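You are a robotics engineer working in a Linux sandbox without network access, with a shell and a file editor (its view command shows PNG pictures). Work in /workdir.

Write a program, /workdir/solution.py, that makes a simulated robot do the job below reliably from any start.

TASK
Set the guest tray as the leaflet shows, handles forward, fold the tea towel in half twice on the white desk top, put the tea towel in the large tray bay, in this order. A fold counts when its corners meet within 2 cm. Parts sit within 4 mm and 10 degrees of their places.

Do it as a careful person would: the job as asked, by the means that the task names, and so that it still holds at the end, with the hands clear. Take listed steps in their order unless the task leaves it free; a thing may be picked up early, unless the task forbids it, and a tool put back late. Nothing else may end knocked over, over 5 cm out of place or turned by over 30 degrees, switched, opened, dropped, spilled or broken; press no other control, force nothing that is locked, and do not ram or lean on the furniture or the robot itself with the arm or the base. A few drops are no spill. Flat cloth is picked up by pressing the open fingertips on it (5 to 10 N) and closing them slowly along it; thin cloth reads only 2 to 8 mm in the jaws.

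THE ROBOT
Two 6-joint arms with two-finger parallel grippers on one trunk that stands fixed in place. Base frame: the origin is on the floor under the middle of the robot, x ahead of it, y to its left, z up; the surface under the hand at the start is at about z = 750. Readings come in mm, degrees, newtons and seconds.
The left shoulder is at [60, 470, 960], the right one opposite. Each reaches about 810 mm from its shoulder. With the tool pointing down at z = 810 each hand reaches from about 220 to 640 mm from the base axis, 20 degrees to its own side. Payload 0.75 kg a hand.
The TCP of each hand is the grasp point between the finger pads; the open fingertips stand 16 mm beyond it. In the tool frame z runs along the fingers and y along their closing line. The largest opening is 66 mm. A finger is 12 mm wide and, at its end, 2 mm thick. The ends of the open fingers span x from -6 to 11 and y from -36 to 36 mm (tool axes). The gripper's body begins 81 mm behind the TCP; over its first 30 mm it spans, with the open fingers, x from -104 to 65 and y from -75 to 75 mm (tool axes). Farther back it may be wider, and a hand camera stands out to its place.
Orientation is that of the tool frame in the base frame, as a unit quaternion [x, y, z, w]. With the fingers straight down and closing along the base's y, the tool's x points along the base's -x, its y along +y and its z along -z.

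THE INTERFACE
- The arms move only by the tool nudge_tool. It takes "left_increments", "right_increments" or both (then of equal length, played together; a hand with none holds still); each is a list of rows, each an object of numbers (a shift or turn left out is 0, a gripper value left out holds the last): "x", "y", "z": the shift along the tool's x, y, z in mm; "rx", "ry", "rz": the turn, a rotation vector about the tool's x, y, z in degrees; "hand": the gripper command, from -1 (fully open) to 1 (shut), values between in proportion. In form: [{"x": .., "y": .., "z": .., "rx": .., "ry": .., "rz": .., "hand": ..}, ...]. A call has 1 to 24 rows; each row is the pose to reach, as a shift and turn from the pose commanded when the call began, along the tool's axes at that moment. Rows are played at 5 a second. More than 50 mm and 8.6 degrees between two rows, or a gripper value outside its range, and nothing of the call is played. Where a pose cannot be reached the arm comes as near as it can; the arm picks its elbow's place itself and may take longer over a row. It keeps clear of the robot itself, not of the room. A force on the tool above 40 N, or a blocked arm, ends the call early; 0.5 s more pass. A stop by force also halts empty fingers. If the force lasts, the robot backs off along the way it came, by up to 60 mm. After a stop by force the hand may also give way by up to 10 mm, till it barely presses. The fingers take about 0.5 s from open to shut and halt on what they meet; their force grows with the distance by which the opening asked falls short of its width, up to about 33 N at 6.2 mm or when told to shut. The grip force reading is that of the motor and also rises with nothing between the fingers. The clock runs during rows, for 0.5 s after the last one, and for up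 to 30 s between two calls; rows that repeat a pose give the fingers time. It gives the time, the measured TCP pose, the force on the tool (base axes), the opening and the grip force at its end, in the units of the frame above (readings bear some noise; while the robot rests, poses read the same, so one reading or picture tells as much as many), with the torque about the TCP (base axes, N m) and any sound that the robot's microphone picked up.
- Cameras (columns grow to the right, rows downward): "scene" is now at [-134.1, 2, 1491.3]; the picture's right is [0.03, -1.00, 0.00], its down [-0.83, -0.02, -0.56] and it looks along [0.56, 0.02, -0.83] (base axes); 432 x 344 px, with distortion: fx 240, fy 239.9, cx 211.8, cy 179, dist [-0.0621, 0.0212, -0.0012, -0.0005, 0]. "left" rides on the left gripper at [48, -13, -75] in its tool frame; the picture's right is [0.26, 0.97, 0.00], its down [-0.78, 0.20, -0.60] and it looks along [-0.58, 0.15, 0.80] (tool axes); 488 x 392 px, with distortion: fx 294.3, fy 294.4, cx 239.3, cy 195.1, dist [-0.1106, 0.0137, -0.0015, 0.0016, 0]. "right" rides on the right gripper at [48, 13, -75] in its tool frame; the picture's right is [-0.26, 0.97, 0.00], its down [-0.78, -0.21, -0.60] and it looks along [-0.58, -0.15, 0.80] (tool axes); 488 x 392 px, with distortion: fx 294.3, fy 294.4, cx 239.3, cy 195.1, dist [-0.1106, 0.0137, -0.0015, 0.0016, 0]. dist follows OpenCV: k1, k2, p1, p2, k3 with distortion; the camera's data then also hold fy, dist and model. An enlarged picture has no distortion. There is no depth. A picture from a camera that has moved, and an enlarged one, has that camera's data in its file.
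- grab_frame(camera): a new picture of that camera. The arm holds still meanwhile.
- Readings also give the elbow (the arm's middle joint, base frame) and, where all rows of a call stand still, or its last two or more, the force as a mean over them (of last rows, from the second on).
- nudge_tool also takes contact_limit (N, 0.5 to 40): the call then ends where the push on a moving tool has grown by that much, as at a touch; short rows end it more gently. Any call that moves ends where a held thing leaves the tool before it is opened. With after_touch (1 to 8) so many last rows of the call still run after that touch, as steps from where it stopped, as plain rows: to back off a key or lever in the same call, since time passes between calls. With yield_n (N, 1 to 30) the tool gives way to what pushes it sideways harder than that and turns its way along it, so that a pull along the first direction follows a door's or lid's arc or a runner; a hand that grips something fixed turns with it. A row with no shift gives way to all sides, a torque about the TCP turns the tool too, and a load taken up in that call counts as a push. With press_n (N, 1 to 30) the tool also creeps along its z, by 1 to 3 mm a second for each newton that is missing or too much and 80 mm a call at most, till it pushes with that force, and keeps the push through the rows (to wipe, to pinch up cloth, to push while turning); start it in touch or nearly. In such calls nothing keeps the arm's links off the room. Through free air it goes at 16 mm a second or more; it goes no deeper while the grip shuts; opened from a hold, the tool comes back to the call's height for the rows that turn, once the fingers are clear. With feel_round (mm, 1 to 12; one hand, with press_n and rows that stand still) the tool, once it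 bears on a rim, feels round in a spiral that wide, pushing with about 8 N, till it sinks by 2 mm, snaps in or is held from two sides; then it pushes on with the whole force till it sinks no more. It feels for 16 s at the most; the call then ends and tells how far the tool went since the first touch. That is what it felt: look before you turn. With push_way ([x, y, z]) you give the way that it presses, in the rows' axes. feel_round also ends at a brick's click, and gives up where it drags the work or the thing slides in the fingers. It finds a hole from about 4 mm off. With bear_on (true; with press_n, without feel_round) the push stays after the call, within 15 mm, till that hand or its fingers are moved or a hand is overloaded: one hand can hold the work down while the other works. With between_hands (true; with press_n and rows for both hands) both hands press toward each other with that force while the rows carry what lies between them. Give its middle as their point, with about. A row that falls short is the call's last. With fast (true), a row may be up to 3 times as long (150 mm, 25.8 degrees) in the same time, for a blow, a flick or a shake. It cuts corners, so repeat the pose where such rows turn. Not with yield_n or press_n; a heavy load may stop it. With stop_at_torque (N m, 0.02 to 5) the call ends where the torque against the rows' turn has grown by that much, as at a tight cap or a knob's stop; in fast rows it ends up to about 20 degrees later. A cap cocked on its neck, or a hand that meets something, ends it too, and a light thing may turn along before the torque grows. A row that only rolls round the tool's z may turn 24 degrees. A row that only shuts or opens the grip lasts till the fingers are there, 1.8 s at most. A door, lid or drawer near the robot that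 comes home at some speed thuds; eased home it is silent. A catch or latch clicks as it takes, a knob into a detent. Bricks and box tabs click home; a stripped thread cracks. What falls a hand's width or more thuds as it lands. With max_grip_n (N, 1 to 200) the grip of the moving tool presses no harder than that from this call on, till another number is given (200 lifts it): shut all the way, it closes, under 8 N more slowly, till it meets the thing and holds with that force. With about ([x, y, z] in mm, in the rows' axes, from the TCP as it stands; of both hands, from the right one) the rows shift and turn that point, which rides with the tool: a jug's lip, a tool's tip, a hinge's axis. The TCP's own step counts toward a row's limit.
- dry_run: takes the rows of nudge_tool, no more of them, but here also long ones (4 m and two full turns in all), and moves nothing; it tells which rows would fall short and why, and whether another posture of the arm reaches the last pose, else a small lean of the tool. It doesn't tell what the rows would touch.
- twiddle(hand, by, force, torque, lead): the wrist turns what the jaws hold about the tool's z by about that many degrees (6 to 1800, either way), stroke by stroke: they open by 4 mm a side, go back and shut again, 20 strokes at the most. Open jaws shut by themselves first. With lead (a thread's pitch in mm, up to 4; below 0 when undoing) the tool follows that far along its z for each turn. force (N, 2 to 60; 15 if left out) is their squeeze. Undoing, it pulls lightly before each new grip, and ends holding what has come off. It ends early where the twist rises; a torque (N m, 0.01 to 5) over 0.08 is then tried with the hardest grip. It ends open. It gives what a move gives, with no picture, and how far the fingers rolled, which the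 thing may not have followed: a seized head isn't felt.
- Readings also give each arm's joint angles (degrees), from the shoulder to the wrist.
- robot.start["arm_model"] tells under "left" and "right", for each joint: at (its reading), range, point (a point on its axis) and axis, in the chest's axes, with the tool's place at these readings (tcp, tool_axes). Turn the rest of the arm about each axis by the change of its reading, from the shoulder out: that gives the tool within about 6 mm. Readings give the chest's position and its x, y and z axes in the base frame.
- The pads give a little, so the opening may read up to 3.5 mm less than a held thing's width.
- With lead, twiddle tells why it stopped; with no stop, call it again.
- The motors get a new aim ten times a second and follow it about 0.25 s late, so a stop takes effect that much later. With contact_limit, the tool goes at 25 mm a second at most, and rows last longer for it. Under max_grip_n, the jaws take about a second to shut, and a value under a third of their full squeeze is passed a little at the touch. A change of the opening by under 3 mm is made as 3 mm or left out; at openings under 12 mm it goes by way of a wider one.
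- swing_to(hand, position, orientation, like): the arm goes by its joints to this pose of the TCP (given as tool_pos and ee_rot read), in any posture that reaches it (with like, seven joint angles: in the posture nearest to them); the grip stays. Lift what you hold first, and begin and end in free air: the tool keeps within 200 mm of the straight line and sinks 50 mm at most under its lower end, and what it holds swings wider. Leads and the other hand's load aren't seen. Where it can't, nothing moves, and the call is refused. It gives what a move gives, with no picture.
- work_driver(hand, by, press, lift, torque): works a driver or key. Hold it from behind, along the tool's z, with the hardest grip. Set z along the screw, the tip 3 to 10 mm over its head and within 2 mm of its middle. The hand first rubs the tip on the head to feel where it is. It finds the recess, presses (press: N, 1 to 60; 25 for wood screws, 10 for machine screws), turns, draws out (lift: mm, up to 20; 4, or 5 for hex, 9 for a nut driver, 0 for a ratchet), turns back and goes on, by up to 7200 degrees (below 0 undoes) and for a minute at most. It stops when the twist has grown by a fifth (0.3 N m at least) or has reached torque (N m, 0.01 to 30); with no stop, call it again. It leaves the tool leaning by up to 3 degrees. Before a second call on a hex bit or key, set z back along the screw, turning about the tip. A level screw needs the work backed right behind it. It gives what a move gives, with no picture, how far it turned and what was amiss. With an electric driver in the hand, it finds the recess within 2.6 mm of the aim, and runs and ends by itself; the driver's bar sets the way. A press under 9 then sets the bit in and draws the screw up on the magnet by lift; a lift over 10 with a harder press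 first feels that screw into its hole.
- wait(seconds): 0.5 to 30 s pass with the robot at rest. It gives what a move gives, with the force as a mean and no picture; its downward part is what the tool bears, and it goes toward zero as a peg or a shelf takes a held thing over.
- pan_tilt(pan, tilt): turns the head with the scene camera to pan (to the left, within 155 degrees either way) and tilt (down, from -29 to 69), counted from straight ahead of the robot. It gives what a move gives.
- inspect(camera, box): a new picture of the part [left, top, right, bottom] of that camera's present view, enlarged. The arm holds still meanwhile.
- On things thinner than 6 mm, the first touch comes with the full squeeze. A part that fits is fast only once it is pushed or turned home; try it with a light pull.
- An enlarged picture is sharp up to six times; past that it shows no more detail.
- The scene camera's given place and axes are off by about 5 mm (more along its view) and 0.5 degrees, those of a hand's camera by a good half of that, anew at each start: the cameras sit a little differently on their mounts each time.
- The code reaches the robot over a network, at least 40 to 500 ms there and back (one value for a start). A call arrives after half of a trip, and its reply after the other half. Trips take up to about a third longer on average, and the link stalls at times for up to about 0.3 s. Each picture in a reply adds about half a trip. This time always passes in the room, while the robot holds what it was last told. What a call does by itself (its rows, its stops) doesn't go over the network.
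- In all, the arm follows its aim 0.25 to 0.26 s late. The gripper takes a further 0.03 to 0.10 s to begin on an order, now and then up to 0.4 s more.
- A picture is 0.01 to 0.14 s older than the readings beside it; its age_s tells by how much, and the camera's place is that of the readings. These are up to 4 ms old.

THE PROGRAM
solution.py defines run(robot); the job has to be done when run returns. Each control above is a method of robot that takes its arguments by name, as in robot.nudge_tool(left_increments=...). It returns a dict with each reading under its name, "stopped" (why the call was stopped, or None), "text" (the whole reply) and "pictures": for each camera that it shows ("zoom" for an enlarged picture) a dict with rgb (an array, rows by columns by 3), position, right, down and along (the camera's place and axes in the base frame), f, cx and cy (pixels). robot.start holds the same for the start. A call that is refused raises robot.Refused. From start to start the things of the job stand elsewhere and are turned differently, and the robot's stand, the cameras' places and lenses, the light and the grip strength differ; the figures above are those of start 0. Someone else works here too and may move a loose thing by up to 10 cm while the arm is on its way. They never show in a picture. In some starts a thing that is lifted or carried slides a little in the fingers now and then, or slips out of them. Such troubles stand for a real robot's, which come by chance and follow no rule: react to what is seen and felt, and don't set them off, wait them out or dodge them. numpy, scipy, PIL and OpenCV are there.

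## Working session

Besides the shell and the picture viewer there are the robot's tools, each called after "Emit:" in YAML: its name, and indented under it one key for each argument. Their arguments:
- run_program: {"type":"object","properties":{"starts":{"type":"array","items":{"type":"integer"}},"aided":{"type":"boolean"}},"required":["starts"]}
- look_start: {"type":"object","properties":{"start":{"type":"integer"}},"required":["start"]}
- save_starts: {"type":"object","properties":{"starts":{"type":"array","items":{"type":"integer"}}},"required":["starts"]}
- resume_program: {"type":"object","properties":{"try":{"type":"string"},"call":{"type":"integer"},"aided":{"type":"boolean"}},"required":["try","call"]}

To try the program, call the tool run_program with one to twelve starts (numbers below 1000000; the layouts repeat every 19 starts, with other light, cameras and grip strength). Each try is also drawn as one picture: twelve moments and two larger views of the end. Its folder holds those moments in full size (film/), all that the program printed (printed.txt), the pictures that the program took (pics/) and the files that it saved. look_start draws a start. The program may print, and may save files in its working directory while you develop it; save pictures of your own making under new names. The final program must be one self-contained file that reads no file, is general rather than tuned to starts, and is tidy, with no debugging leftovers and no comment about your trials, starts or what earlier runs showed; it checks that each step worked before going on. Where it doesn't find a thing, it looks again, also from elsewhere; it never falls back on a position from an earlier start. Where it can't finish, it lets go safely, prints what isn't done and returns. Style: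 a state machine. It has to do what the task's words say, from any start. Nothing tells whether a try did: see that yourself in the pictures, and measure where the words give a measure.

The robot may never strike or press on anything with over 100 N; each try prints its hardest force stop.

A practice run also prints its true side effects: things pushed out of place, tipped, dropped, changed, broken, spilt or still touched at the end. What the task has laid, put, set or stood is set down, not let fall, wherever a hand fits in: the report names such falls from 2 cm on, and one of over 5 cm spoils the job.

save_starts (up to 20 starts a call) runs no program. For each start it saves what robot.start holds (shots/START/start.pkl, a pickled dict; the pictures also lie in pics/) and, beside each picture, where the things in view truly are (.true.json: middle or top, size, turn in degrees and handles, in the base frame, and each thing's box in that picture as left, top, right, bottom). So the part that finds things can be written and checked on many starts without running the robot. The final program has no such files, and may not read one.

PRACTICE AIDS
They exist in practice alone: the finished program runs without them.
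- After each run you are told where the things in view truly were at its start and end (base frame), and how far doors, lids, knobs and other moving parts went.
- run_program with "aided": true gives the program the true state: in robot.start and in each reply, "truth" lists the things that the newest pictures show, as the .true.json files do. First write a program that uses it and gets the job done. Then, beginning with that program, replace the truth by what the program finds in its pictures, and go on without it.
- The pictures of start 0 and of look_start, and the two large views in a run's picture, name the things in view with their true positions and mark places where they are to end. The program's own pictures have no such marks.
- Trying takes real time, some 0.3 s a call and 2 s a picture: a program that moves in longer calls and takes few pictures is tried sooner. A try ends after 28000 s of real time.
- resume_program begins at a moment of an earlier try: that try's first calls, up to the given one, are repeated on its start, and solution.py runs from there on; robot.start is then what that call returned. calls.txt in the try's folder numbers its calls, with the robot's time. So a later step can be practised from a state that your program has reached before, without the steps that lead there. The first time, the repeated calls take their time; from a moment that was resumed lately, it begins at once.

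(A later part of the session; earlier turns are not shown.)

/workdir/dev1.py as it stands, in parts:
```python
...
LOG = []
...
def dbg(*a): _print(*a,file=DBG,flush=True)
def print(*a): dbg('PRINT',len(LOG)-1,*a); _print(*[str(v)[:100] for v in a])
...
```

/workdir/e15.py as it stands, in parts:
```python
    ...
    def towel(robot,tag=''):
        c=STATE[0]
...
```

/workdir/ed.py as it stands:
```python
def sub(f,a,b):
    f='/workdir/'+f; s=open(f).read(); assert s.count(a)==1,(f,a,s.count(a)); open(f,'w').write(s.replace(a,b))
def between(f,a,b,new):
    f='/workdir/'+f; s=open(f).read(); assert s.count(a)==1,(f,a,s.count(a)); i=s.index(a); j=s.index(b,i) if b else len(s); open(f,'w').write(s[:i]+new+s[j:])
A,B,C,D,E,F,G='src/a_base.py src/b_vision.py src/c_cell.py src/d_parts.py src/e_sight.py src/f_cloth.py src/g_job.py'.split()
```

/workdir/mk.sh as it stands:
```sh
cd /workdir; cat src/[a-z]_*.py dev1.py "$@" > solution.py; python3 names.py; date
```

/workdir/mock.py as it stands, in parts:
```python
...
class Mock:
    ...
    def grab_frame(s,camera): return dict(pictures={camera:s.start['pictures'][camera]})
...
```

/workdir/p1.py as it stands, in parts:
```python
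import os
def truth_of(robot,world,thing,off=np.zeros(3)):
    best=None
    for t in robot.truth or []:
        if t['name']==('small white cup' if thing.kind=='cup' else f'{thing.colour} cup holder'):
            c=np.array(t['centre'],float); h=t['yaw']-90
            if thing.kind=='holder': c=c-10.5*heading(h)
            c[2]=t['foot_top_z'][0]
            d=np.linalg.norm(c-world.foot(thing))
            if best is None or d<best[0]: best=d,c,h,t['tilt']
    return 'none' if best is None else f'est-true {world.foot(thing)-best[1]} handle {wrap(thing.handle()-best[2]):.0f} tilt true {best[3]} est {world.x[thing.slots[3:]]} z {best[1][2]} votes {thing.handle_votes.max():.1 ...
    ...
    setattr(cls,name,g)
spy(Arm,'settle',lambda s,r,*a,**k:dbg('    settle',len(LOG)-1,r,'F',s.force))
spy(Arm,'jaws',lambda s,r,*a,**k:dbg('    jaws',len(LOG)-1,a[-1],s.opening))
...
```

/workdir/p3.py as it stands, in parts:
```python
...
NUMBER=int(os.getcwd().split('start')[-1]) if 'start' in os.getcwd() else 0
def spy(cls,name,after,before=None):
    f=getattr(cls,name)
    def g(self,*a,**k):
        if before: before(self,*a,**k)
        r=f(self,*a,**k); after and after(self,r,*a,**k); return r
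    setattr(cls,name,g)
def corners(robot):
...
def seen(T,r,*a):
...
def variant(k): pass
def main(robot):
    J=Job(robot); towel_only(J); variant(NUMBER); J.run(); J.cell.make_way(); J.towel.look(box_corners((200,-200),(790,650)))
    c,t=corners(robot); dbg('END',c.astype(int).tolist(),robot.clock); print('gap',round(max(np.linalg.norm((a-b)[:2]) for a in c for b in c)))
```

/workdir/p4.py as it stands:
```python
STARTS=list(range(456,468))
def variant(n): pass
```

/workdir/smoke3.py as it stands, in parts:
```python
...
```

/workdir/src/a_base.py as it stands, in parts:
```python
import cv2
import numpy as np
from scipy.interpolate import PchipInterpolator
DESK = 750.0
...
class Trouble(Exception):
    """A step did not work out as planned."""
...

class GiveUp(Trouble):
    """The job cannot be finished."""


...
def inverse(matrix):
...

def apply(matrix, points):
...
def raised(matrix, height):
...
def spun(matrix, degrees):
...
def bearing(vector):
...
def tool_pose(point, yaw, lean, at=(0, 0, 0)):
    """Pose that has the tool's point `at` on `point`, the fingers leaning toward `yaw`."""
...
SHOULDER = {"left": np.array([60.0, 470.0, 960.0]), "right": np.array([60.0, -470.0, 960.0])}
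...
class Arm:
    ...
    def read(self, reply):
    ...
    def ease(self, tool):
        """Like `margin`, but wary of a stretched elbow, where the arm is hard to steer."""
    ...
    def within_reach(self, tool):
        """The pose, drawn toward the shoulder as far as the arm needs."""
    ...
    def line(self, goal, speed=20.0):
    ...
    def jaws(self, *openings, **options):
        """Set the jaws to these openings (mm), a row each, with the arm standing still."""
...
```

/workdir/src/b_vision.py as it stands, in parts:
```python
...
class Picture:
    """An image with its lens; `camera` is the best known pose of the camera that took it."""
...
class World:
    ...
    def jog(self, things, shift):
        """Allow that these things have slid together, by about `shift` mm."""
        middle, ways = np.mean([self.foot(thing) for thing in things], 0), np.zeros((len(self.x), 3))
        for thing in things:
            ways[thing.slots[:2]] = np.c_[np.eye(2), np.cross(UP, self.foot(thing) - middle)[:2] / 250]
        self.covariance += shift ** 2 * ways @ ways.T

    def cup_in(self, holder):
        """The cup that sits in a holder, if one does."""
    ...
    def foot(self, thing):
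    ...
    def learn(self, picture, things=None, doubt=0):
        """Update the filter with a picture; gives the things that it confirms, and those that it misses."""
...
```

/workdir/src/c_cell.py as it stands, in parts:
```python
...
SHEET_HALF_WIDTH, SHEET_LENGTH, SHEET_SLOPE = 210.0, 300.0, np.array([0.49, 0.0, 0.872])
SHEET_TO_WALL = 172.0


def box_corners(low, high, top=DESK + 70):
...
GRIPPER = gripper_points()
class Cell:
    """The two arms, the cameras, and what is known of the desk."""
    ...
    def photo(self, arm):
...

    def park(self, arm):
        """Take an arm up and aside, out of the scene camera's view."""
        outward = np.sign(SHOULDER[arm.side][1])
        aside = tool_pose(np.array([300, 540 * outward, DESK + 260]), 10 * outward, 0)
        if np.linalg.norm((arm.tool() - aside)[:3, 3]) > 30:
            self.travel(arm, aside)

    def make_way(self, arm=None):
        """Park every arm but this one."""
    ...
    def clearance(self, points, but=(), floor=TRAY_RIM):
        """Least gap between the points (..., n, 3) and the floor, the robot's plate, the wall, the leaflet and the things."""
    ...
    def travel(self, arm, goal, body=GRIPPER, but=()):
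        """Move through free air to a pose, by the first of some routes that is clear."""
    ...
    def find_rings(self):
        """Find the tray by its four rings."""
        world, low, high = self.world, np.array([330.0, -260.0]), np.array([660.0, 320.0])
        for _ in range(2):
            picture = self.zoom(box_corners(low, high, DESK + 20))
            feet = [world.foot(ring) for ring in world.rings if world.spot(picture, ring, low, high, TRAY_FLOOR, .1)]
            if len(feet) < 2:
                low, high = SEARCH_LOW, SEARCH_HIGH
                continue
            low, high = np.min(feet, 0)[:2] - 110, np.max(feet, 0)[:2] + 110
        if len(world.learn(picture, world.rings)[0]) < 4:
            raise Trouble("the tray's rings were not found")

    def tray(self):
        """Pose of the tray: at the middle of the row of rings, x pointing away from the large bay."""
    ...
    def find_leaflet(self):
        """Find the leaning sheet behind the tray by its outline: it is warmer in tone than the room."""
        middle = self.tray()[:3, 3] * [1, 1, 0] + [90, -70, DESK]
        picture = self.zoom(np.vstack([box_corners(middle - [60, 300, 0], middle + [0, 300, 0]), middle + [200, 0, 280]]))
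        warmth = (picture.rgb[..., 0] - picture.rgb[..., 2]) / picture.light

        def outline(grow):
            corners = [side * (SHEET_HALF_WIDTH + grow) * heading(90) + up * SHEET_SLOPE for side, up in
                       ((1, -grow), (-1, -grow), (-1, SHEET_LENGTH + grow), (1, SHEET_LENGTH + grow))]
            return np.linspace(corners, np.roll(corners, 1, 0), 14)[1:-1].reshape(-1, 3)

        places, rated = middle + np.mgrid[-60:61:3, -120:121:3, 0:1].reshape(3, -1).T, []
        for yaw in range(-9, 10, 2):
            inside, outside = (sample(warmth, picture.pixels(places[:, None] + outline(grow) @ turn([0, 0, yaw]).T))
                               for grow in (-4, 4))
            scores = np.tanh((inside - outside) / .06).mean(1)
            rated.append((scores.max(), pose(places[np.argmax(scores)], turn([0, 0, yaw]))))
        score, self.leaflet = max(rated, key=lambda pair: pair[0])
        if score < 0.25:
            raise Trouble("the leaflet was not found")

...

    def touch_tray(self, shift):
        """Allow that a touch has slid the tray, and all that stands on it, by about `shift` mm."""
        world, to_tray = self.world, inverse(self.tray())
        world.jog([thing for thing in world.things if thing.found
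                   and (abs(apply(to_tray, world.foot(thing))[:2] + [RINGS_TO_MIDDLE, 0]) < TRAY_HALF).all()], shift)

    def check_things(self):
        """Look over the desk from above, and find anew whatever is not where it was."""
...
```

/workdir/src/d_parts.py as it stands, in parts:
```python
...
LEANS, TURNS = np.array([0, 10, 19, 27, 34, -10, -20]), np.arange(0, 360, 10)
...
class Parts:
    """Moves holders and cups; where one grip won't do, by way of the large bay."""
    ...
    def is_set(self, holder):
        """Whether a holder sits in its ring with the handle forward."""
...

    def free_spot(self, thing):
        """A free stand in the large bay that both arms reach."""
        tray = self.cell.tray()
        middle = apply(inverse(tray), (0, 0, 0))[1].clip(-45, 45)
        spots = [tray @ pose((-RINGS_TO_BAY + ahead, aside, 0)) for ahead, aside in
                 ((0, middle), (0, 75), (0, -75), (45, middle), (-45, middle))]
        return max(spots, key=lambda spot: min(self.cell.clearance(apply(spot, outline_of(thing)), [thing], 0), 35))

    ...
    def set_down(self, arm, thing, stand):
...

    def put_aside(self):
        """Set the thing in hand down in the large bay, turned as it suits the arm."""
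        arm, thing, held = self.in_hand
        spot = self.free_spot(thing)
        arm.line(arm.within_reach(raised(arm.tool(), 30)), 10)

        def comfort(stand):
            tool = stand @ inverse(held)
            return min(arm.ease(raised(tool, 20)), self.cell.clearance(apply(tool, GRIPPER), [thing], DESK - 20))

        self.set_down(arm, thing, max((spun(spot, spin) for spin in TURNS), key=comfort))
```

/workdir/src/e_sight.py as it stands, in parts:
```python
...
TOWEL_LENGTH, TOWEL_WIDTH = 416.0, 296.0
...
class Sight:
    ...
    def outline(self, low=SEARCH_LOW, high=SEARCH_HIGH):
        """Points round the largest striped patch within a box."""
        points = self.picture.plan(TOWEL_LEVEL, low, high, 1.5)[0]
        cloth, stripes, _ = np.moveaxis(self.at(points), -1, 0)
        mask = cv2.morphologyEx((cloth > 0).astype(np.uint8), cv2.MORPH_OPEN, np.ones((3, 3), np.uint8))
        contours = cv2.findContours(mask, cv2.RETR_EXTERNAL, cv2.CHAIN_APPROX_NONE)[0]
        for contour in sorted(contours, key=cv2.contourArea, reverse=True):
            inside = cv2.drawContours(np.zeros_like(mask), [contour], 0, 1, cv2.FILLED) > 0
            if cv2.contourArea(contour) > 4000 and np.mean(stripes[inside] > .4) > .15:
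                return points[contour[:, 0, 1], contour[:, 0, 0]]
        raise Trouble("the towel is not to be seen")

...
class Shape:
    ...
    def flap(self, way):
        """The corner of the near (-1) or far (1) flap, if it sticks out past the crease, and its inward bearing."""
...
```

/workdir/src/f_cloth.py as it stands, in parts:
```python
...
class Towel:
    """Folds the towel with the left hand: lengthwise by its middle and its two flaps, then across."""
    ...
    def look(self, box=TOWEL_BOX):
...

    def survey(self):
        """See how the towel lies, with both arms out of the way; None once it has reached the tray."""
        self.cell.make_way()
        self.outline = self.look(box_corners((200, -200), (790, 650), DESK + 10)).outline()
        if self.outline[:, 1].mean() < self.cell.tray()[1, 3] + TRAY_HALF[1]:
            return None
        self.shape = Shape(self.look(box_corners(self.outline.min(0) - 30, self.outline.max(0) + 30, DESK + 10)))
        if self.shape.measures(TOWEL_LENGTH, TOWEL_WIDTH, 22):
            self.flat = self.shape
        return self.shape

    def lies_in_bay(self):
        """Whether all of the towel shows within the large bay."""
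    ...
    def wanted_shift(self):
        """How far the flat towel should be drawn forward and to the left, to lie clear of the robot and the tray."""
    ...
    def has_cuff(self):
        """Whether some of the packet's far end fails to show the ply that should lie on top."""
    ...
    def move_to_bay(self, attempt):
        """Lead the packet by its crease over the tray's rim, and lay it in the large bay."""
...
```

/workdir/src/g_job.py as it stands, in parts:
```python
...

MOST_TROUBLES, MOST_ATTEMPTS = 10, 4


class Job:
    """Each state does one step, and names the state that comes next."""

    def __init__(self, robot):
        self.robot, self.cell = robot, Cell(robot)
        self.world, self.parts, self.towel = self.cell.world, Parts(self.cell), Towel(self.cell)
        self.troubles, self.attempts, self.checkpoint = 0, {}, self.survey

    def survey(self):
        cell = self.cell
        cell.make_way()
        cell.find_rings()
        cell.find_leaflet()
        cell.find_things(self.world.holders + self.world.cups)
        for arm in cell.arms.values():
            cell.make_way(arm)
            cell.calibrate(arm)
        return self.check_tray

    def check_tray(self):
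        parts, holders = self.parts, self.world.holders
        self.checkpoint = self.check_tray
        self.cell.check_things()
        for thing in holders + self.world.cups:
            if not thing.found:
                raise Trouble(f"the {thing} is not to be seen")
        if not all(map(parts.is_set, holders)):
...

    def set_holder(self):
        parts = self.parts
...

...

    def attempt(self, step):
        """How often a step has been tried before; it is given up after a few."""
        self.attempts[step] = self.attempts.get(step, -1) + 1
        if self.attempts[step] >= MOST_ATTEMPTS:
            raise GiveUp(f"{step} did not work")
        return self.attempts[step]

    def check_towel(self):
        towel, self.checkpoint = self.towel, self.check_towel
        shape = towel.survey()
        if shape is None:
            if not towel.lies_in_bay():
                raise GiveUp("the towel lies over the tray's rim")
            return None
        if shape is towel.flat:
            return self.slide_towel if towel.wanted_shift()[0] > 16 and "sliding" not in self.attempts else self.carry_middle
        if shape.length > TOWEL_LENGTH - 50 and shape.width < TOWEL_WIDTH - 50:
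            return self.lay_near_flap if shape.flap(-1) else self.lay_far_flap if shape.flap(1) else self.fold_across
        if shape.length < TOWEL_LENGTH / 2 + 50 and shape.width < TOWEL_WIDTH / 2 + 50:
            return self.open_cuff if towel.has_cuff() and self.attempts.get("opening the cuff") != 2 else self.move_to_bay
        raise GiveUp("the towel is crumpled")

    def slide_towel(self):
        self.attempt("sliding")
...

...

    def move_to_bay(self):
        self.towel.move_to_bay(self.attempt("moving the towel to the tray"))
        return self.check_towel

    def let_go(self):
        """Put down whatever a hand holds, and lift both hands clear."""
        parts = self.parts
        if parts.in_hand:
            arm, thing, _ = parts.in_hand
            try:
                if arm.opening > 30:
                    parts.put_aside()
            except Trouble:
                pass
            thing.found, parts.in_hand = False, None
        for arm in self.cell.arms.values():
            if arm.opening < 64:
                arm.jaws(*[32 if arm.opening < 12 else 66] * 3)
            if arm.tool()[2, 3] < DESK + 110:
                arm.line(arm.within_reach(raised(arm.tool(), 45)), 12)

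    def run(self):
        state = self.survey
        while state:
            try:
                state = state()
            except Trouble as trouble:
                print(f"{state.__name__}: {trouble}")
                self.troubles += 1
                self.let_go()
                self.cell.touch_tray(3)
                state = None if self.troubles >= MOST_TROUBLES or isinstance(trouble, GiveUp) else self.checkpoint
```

```bash
cd /workdir && cat > e42.py <<'EOF'
from ed import *
s=open(A).read()
open(A,'w').write('''"""Set the guest tray, fold the tea towel twice on the desk, and lay it in the large tray bay.

`Job` is the state machine. It works through `Parts` (holders and cups) and `Towel`, which share a `Cell`:
the two arms and a `World`, a filter that learns the places of things and the errors of arms and cameras
from pictures. Lengths are in mm, angles in degrees, poses are 4 x 4 matrices in the base frame.
"""
'''+s)
sub(A,'''class GiveUp(Trouble):''','''class Lost(Trouble):
    """Something is not to be seen."""


class GiveUp(Trouble):''')
sub(C,'''raise Trouble("the tray's rings were not found")''','''raise Lost("the tray's rings are not to be seen")''')
sub(C,'''raise Trouble("the leaflet was not found")''','''raise Lost("the leaflet is not to be seen")''')
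sub(E,'''raise Trouble("the towel is not to be seen")''','''raise Lost("the towel is not to be seen")''')
sub(C,'''    def park(self, arm):''','''    def turn_head(self, pan, tilt):
        self.robot.pan_tilt(pan=pan, tilt=tilt)
        self.overview = Picture("scene", self.robot.grab_frame(camera="scene")["pictures"]["scene"])

    def park(self, arm):''')
sub(C,'''    def touch_tray(self, shift):''','''    def search_by_hand(self):
        """Look down on the desk through the hands' cameras, for the holders and cups that the head does not see."""
        world = self.world
        for x, y in SEARCH_VIEWS:
            lost = [thing for thing in world.holders + world.cups if not thing.found]
            if not lost:
                break
            arm, middle = self.arms["left" if y > 0 else "right"], np.array([x, y, DESK])
            self.make_way(arm)
            self.travel(arm, arm.within_reach(tool_pose(middle, bearing(middle - SHOULDER[arm.side]), 35, (-130, 0, 200))))
            picture = self.photo(arm)
            world.learn(picture, doubt=12)
            spotted = [thing for thing in lost if world.spot(picture, thing, middle - 170, middle + 170, DESK + 3, 3)]
            for thing in world.learn(picture, spotted)[1]:
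                thing.found = False

    def touch_tray(self, shift):''')
sub(C,'''SHEET_TO_WALL = 172.0
''','''SHEET_TO_WALL = 172.0
SEARCH_VIEWS = ((400, -300), (580, -330), (430, -40), (400, -500), (450, 300))
''')
between(G,"MOST_TROUBLES, MOST_ATTEMPTS = 10, 4","    def survey(self):",'''MOST_TROUBLES, MOST_ATTEMPTS = 10, 4
HEAD_VIEWS = ((-14, 52), (14, 52), (0, 60), (0, 46))
TASKS = ("setting the tray", "folding the towel", "putting the towel in the large bay")


class Job:
    """Each state does one step, and names the state that comes next."""

    def __init__(self, robot):
        self.cell = Cell(robot)
        self.world, self.parts, self.towel = self.cell.world, Parts(self.cell), Towel(self.cell)
        self.mishaps = (Trouble, robot.Refused, ValueError)
        self.troubles, self.attempts, self.checkpoint = 0, {}, self.survey
        self.done = dict.fromkeys(TASKS, False)

    def attempt(self, step):
        """How often a step has been tried before; it is given up after a few."""
        self.attempts[step] = self.attempts.get(step, -1) + 1
        if self.attempts[step] >= MOST_ATTEMPTS:
            raise GiveUp(f"{step} did not work")
        return self.attempts[step]

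''')
between(G,"    def check_tray(self):","    def set_holder",'''    def look_elsewhere(self):
        attempt = self.attempt("looking from elsewhere")
        if self.checkpoint == self.check_tray:
            self.cell.search_by_hand()
        if self.checkpoint != self.check_tray or not all(thing.found for thing in self.world.things):
            self.cell.turn_head(*HEAD_VIEWS[attempt])
        return self.checkpoint

    def check_tray(self):
        parts, holders = self.parts, self.world.holders
        self.checkpoint = self.check_tray
        self.cell.check_things()
        for thing in holders + self.world.cups:
            if not thing.found:
                raise Lost(f"the {thing} is not to be seen")
        self.done[TASKS[0]] = parts.all_set()
        if self.done[TASKS[0]]:
            return self.check_towel
        return self.set_cup if all(map(parts.is_set, holders)) else self.set_holder

''')
between(G,'''    def attempt(self, step):
        """How often a step has been tried before; it is given up after a few."""
        self.attempts[step] = self.attempts.get(step, -1) + 1
        if self.attempts[step] >= MOST_ATTEMPTS:
            raise GiveUp(f"{step} did not work")
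        return self.attempts[step]

    def check_towel''',"    def slide_towel",'''    def check_towel(self):
        towel, self.checkpoint = self.towel, self.check_towel
        shape = towel.survey()
        if shape is None:
            return self.check_all
        self.done[TASKS[1]] = shape.length < TOWEL_LENGTH / 2 + 50 and shape.width < TOWEL_WIDTH / 2 + 50
        if self.done[TASKS[1]]:
            return self.open_cuff if towel.has_cuff() and self.attempts.get("opening the cuff") != 2 else self.move_to_bay
        if shape is towel.flat:
            return self.slide_towel if towel.wanted_shift()[0] > 16 and "sliding" not in self.attempts else self.carry_middle
        if shape.length > TOWEL_LENGTH - 50 and shape.width < TOWEL_WIDTH - 50:
            return self.lay_near_flap if shape.flap(-1) else self.lay_far_flap if shape.flap(1) else self.fold_across
        raise GiveUp("the towel is crumpled")

''')
between(G,"    def move_to_bay(self):",None,'''    def move_to_bay(self):
        self.cell.touch_tray(4)
        self.cell.check_things()
        self.towel.move_to_bay(self.attempt("moving the towel to the tray"))
        return self.check_towel

    def check_all(self):
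        self.cell.check_things()
        self.done[TASKS[0]], self.done[TASKS[2]] = self.parts.all_set(), self.towel.lies_in_bay()
        return None

    def let_go(self):
        """Put down whatever a hand holds, and lift both hands clear."""
        with suppress(*self.mishaps):
            self.parts.put_aside()
        for arm in self.cell.arms.values():
            with suppress(*self.mishaps):
                if arm.opening < 64:
                    arm.jaws(*[32 if arm.opening < 12 else 66] * 3)
                if arm.tool()[2, 3] < DESK + 110:
                    arm.line(arm.within_reach(raised(arm.tool(), 45)), 12)

    def recover(self, trouble):
        self.troubles += 1
        self.let_go()
        self.cell.touch_tray(3)
        if self.troubles >= MOST_TROUBLES or isinstance(trouble, GiveUp):
            return None
        return self.look_elsewhere if isinstance(trouble, Lost) else self.checkpoint

    def run(self):
        state = self.survey
        while state:
            try:
                state = state()
            except self.mishaps as trouble:
                print(f"{state.__name__}: {trouble}")
                state = self.recover(trouble)
        left = [task for task in TASKS if not self.done[task]]
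        print("Not done: " + ", ".join(left) if left else "All done.")


def run(robot):
    Job(robot).run()
''')
sub(A,"import cv2\n","from contextlib import suppress\n\nimport cv2\n")
sub(D,'''    def free_spot(self, thing):''','''    def all_set(self):
        return all(self.is_set(holder) and self.world.cup_in(holder) for holder in self.world.holders)

    def free_spot(self, thing):''')
between(D,"    def put_aside(self):",None,'''    def put_aside(self):
        """Set the thing in hand, if there is one, down in the large bay, turned as it suits the arm."""
        if not self.in_hand:
            return
        arm, thing, held = self.in_hand
        spot = self.free_spot(thing)

        def comfort(stand):
            tool = stand @ inverse(held)
            return min(arm.ease(raised(tool, 20)), self.cell.clearance(apply(tool, GRIPPER), [thing], DESK - 20))

        try:
            if arm.opening > 30:
                arm.line(arm.within_reach(raised(arm.tool(), 30)), 10)
                self.set_down(arm, thing, max((spun(spot, spin) for spin in TURNS), key=comfort))
        finally:
            thing.found, self.in_hand = False, None
''')
sub(C,'''        middle, ways''' if False else '''        world, to_tray = self.world, inverse(self.tray())
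''','''        world, to_tray = self.world, inverse(self.tray())
''')
sub(B,'''        middle, ways = np.mean([self.foot(thing) for thing in things], 0), np.zeros((len(self.x), 3))
        for thing in things:
''','''        ways = np.zeros((len(self.x), 3))
        for thing in things:
            middle = np.mean([self.foot(other) for other in things], 0)
''')
EOF
python3 e42.py; cat smoke2.py; cat mock.py; cat names.py
```

```text
# loose smoke test: answers each call with the next logged reply of the same kind
import sys,os,pickle,traceback
L=pickle.load(open(sys.argv[1]+'/log.pkl','rb')); os.makedirs('/tmp/sm',exist_ok=True); code=open('solution.py').read(); os.chdir('/tmp/sm'); G={}; exec(compile(code,'sol','exec'),G)
class Stop(BaseException): pass
class R:
    start=L[0][2]; i=0; last=L[0][2]
    class Refused(Exception): pass
    def __getattr__(s,n):
        def f(**k):
            if s.i+1>=min(len(L),int(sys.argv[2])): raise Stop
            if n=='nudge_tool' and L[s.i+1][0]!=n: return dict(s.last,stopped=None)
            if n=='grab_frame' and (L[s.i+1][0]!=n or L[s.i+1][1]!=k): return dict(pictures=L[0][2]['pictures'])
            s.i=next(j for j in range(s.i+1,len(L)) if L[j][0]==n)
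            if n=='nudge_tool': s.last=L[s.i][2]
            return L[s.i][2]
        return f
try: G['main'](G['Rec'](R()))
except Stop: print('ok')
import sys,os,pickle,runpy,numpy as np,traceback
from scipy.spatial.transform import Rotation as Ro
LOGF=os.environ.get('LOGF','/workdir/runs/011_start20/log.pkl'); LOG=pickle.load(open(LOGF,'rb'))
class Refused(Exception): pass
class Mock:
    Refused=Refused
    def __init__(s):
        s.start=LOG[0][2]; s.state={k:v for k,v in s.start.items() if k!='pictures'}; s.n=0
    def nudge_tool(s,**k):
        s.n+=1
        for side in('left','right'):
            rows=k.get(side+'_increments')
            if not rows: continue
            assert len(rows)<=24
            p,R=np.array(s.state[side+'_tool_pos']),Ro.from_quat(s.state[side+'_ee_rot']); lp,lr=np.zeros(3),Ro.identity(); m=3 if k.get('fast') else 1
            for r in rows:
                d=np.array([r.get(a,0) for a in 'xyz']); q=Ro.from_rotvec(np.radians([r.get(a,0) for a in('rx','ry','rz')]))
                if np.linalg.norm(d-lp)>50*m or np.degrees((lr.inv()*q).magnitude())>8.6*m: raise Refused(f'row too far {d-lp} {np.degrees((lr.inv()*q).as_rotvec())}')
                lp,lr=d,q; s.state['clock']+=.2
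                if 'hand' in r: s.state[side+'_opening']=max(3.1,33*(1-r['hand']))
            s.state[side+'_tool_pos']=(p+R.apply(lp)).tolist(); s.state[side+'_ee_rot']=(R*lr).as_quat().tolist()
        s.state['clock']+=.7
        return dict(s.state,stopped=None,pictures={})
    def inspect(s,**k): return [r for n,_,r in LOG if n=='inspect'][-1]
    def grab_frame(s,camera): return dict(pictures={camera:s.start['pictures'][camera]})
    def wait(s,seconds): return dict(s.state,stopped=None,pictures={})
for n in sys.argv[1:]:
    d=f'/tmp/mock/start{n}'; os.makedirs(d,exist_ok=True); os.chdir(d); os.environ['MOCK']='1'; m=Mock()
    try: runpy.run_path('/workdir/solution.py')['run'](m); print(n,'ok',m.n,round(m.state['clock']))
    except Exception: print(n,traceback.format_exc(limit=-3))
import dis,builtins,sys,types
code=compile(open('solution.py').read(),'s','exec'); known=set(dir(builtins))|{i.argval for i in dis.get_instructions(code) if i.opname in('STORE_NAME','STORE_GLOBAL')}
def walk(c):
    for i in dis.get_instructions(c):
        if i.opname=='LOAD_GLOBAL' and i.argval not in known: print('UNDEFINED',i.argval,'in',c.co_name)
    for k in c.co_consts:
        if isinstance(k,types.CodeType): walk(k)
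walk(code)
```

```bash
cd /workdir && ls runs/037_start456 runs/037_start456/film runs/024*0 2>/dev/null | head -60; cat runs/037_start456/printed.txt; python3 - <<'EOF'
import pickle
L=pickle.load(open('/workdir/runs/037_start456/log.pkl','rb'))
for t in L[0][2]['truth'][:3]+L[0][2]['truth'][-4:]: print(t)
EOF
ls runs | grep 028; grep -l "slipped\|left the tool" runs/02[5-8]*/dbg.txt
```

```text
runs/024_start0:
calls.txt
dbg.txt
film
film.png
log.pkl
pics
printed.txt
solution.py

runs/037_start456:
calls.txt
dbg.txt
film
film.png
log.pkl
pics
printed.txt
seen.pkl
solution.py

runs/037_start456/film:
00_0s.png
01_17s.png
02_40s.png
03_57s.png
04_75s.png
05_99s.png
06_118s.png
07_141s.png
08_168s.png
09_206s.png
10_246s.png
11_284s.png
gap 9
real 750 cpu 6
{'name': 'guest tray', 'centre': [401.0, 32.0, 760.0], 'size': [290.0, 320.0, 20.0], 'yaw': -90.0, 'tilt': 0, 'foot_top_z': [750.0, 770.0]}
{'name': 'red cup holder', 'centre': [458.0, -195.0, 776.0], 'size': [59.0, 80.0, 40.0], 'yaw': 180.0, 'tilt': 0, 'foot_top_z': [756.0, 796.0]}
{'name': 'small white cup', 'centre': [353.0, -282.0, 786.0], 'size': [57.0, 57.0, 60.0], 'yaw': -87.0, 'tilt': 0, 'foot_top_z': [756.0, 816.0]}
{'name': 'white desk top', 'top': [507.0, 34.0, 750.0], 'size': [1160.0, 540.0], 'yaw': -90.0}
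{'name': 'large tray bay', 'top': [346.0, 31.0, 755.0], 'size': [280.0, 200.0], 'yaw': -90.0}
{'name': 'cup board', 'centre': [414.0, -250.0, 753.0], 'size': [180.0, 320.0, 6.0], 'yaw': -90.0, 'tilt': 0, 'foot_top_z': [750.0, 756.0]}
{'name': 'tray leaflet', 'centre': [699.0, -60.0, 883.0], 'size': [420.0, 193.0, 265.0], 'yaw': -90.0, 'tilt': 0, 'foot_top_z': [750.0, 1015.0]}
028_start21
028_start24
028_start27
028_start29
028_start30
028_start32
028_start34
028_start35
runs/026_start12/dbg.txt
```

```bash
cd /workdir && python3 - <<'EOF'
p1=open('p1.py').read()
a=p1[p1.index('def truth_of'):p1.index('def spy(')]; b=p1[p1.index("spy(Arm,'settle'"):p1.index('def main')]
open('p5.py','w').write(a+b+'''for n in 'survey check_tray set_holder set_cup look_elsewhere check_all'.split(): spy(Job,n,None,lambda s,n=n:dbg('STATE',n,len(LOG)-1,round(s.cell.robot.clock)))
def prepare(J): pass
def main(robot):
    J=Job(robot); prepare(J); J.run(); W=J.world; P=J.parts
    J.cell.make_way(); J.towel.look(box_corners((200,-200),(790,650)))
    for t in W.holders+W.cups: dbg('FIN',t,truth_of(robot,W,t))
    c,t=corners(robot); dbg('END',c.astype(int).tolist(),robot.clock); print('gap',round(max(np.linalg.norm((a-b)[:2]) for a in c for b in c)))
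''')
EOF
sh mk.sh p3.py p4.py && OMP_NUM_THREADS=1 python3 smoke3.py runs/022_start207 456; sh mk.sh p3.py p5.py && OMP_NUM_THREADS=1 python3 smoke2.py runs/026_start0 230; tail -5 /tmp/sm/dbg.txt
```

```text
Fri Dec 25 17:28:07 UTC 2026
carry_middle
lay_near_flap
lay_near_flap
fold_across
move_to_bay
ok 93 266.69999999999436
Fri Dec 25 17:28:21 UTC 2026
g: the right hand fell short of its aim
g: the right hand fell short of its aim
g: the right hand fell short of its aim
g: the right hand fell short of its aim
g: the right hand fell short of its aim
g: the right hand fell short of its aim
g: the right hand fell short of its aim
g: the right hand fell short of its aim
g: the right hand fell short of its aim
g: the right hand fell short of its aim
Not done: setting the tray, folding the towel, putting the towel in the large bay
STATE check_tray 47 99
PRINT 48 g: the right hand fell short of its aim
STATE check_tray 48 99
PRINT 49 g: the right hand fell short of its aim
PRINT 49 Not done: setting the tray, folding the towel, putting the towel in the large bayTraceback (most recent call last):
  File "/workdir/smoke2.py", line 17, in <module>
    try: G['main'](G['Rec'](R()))
         ~~~~~~~~~^^^^^^^^^^^^^^^
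  File "sol", line 1797, in main
  File "sol", line 794, in make_way
  File "sol", line 788, in park
  File "sol", line 843, in travel
  File "sol", line 255, in swing
  File "sol", line 239, in play
Trouble: the right hand fell short of its aim
```

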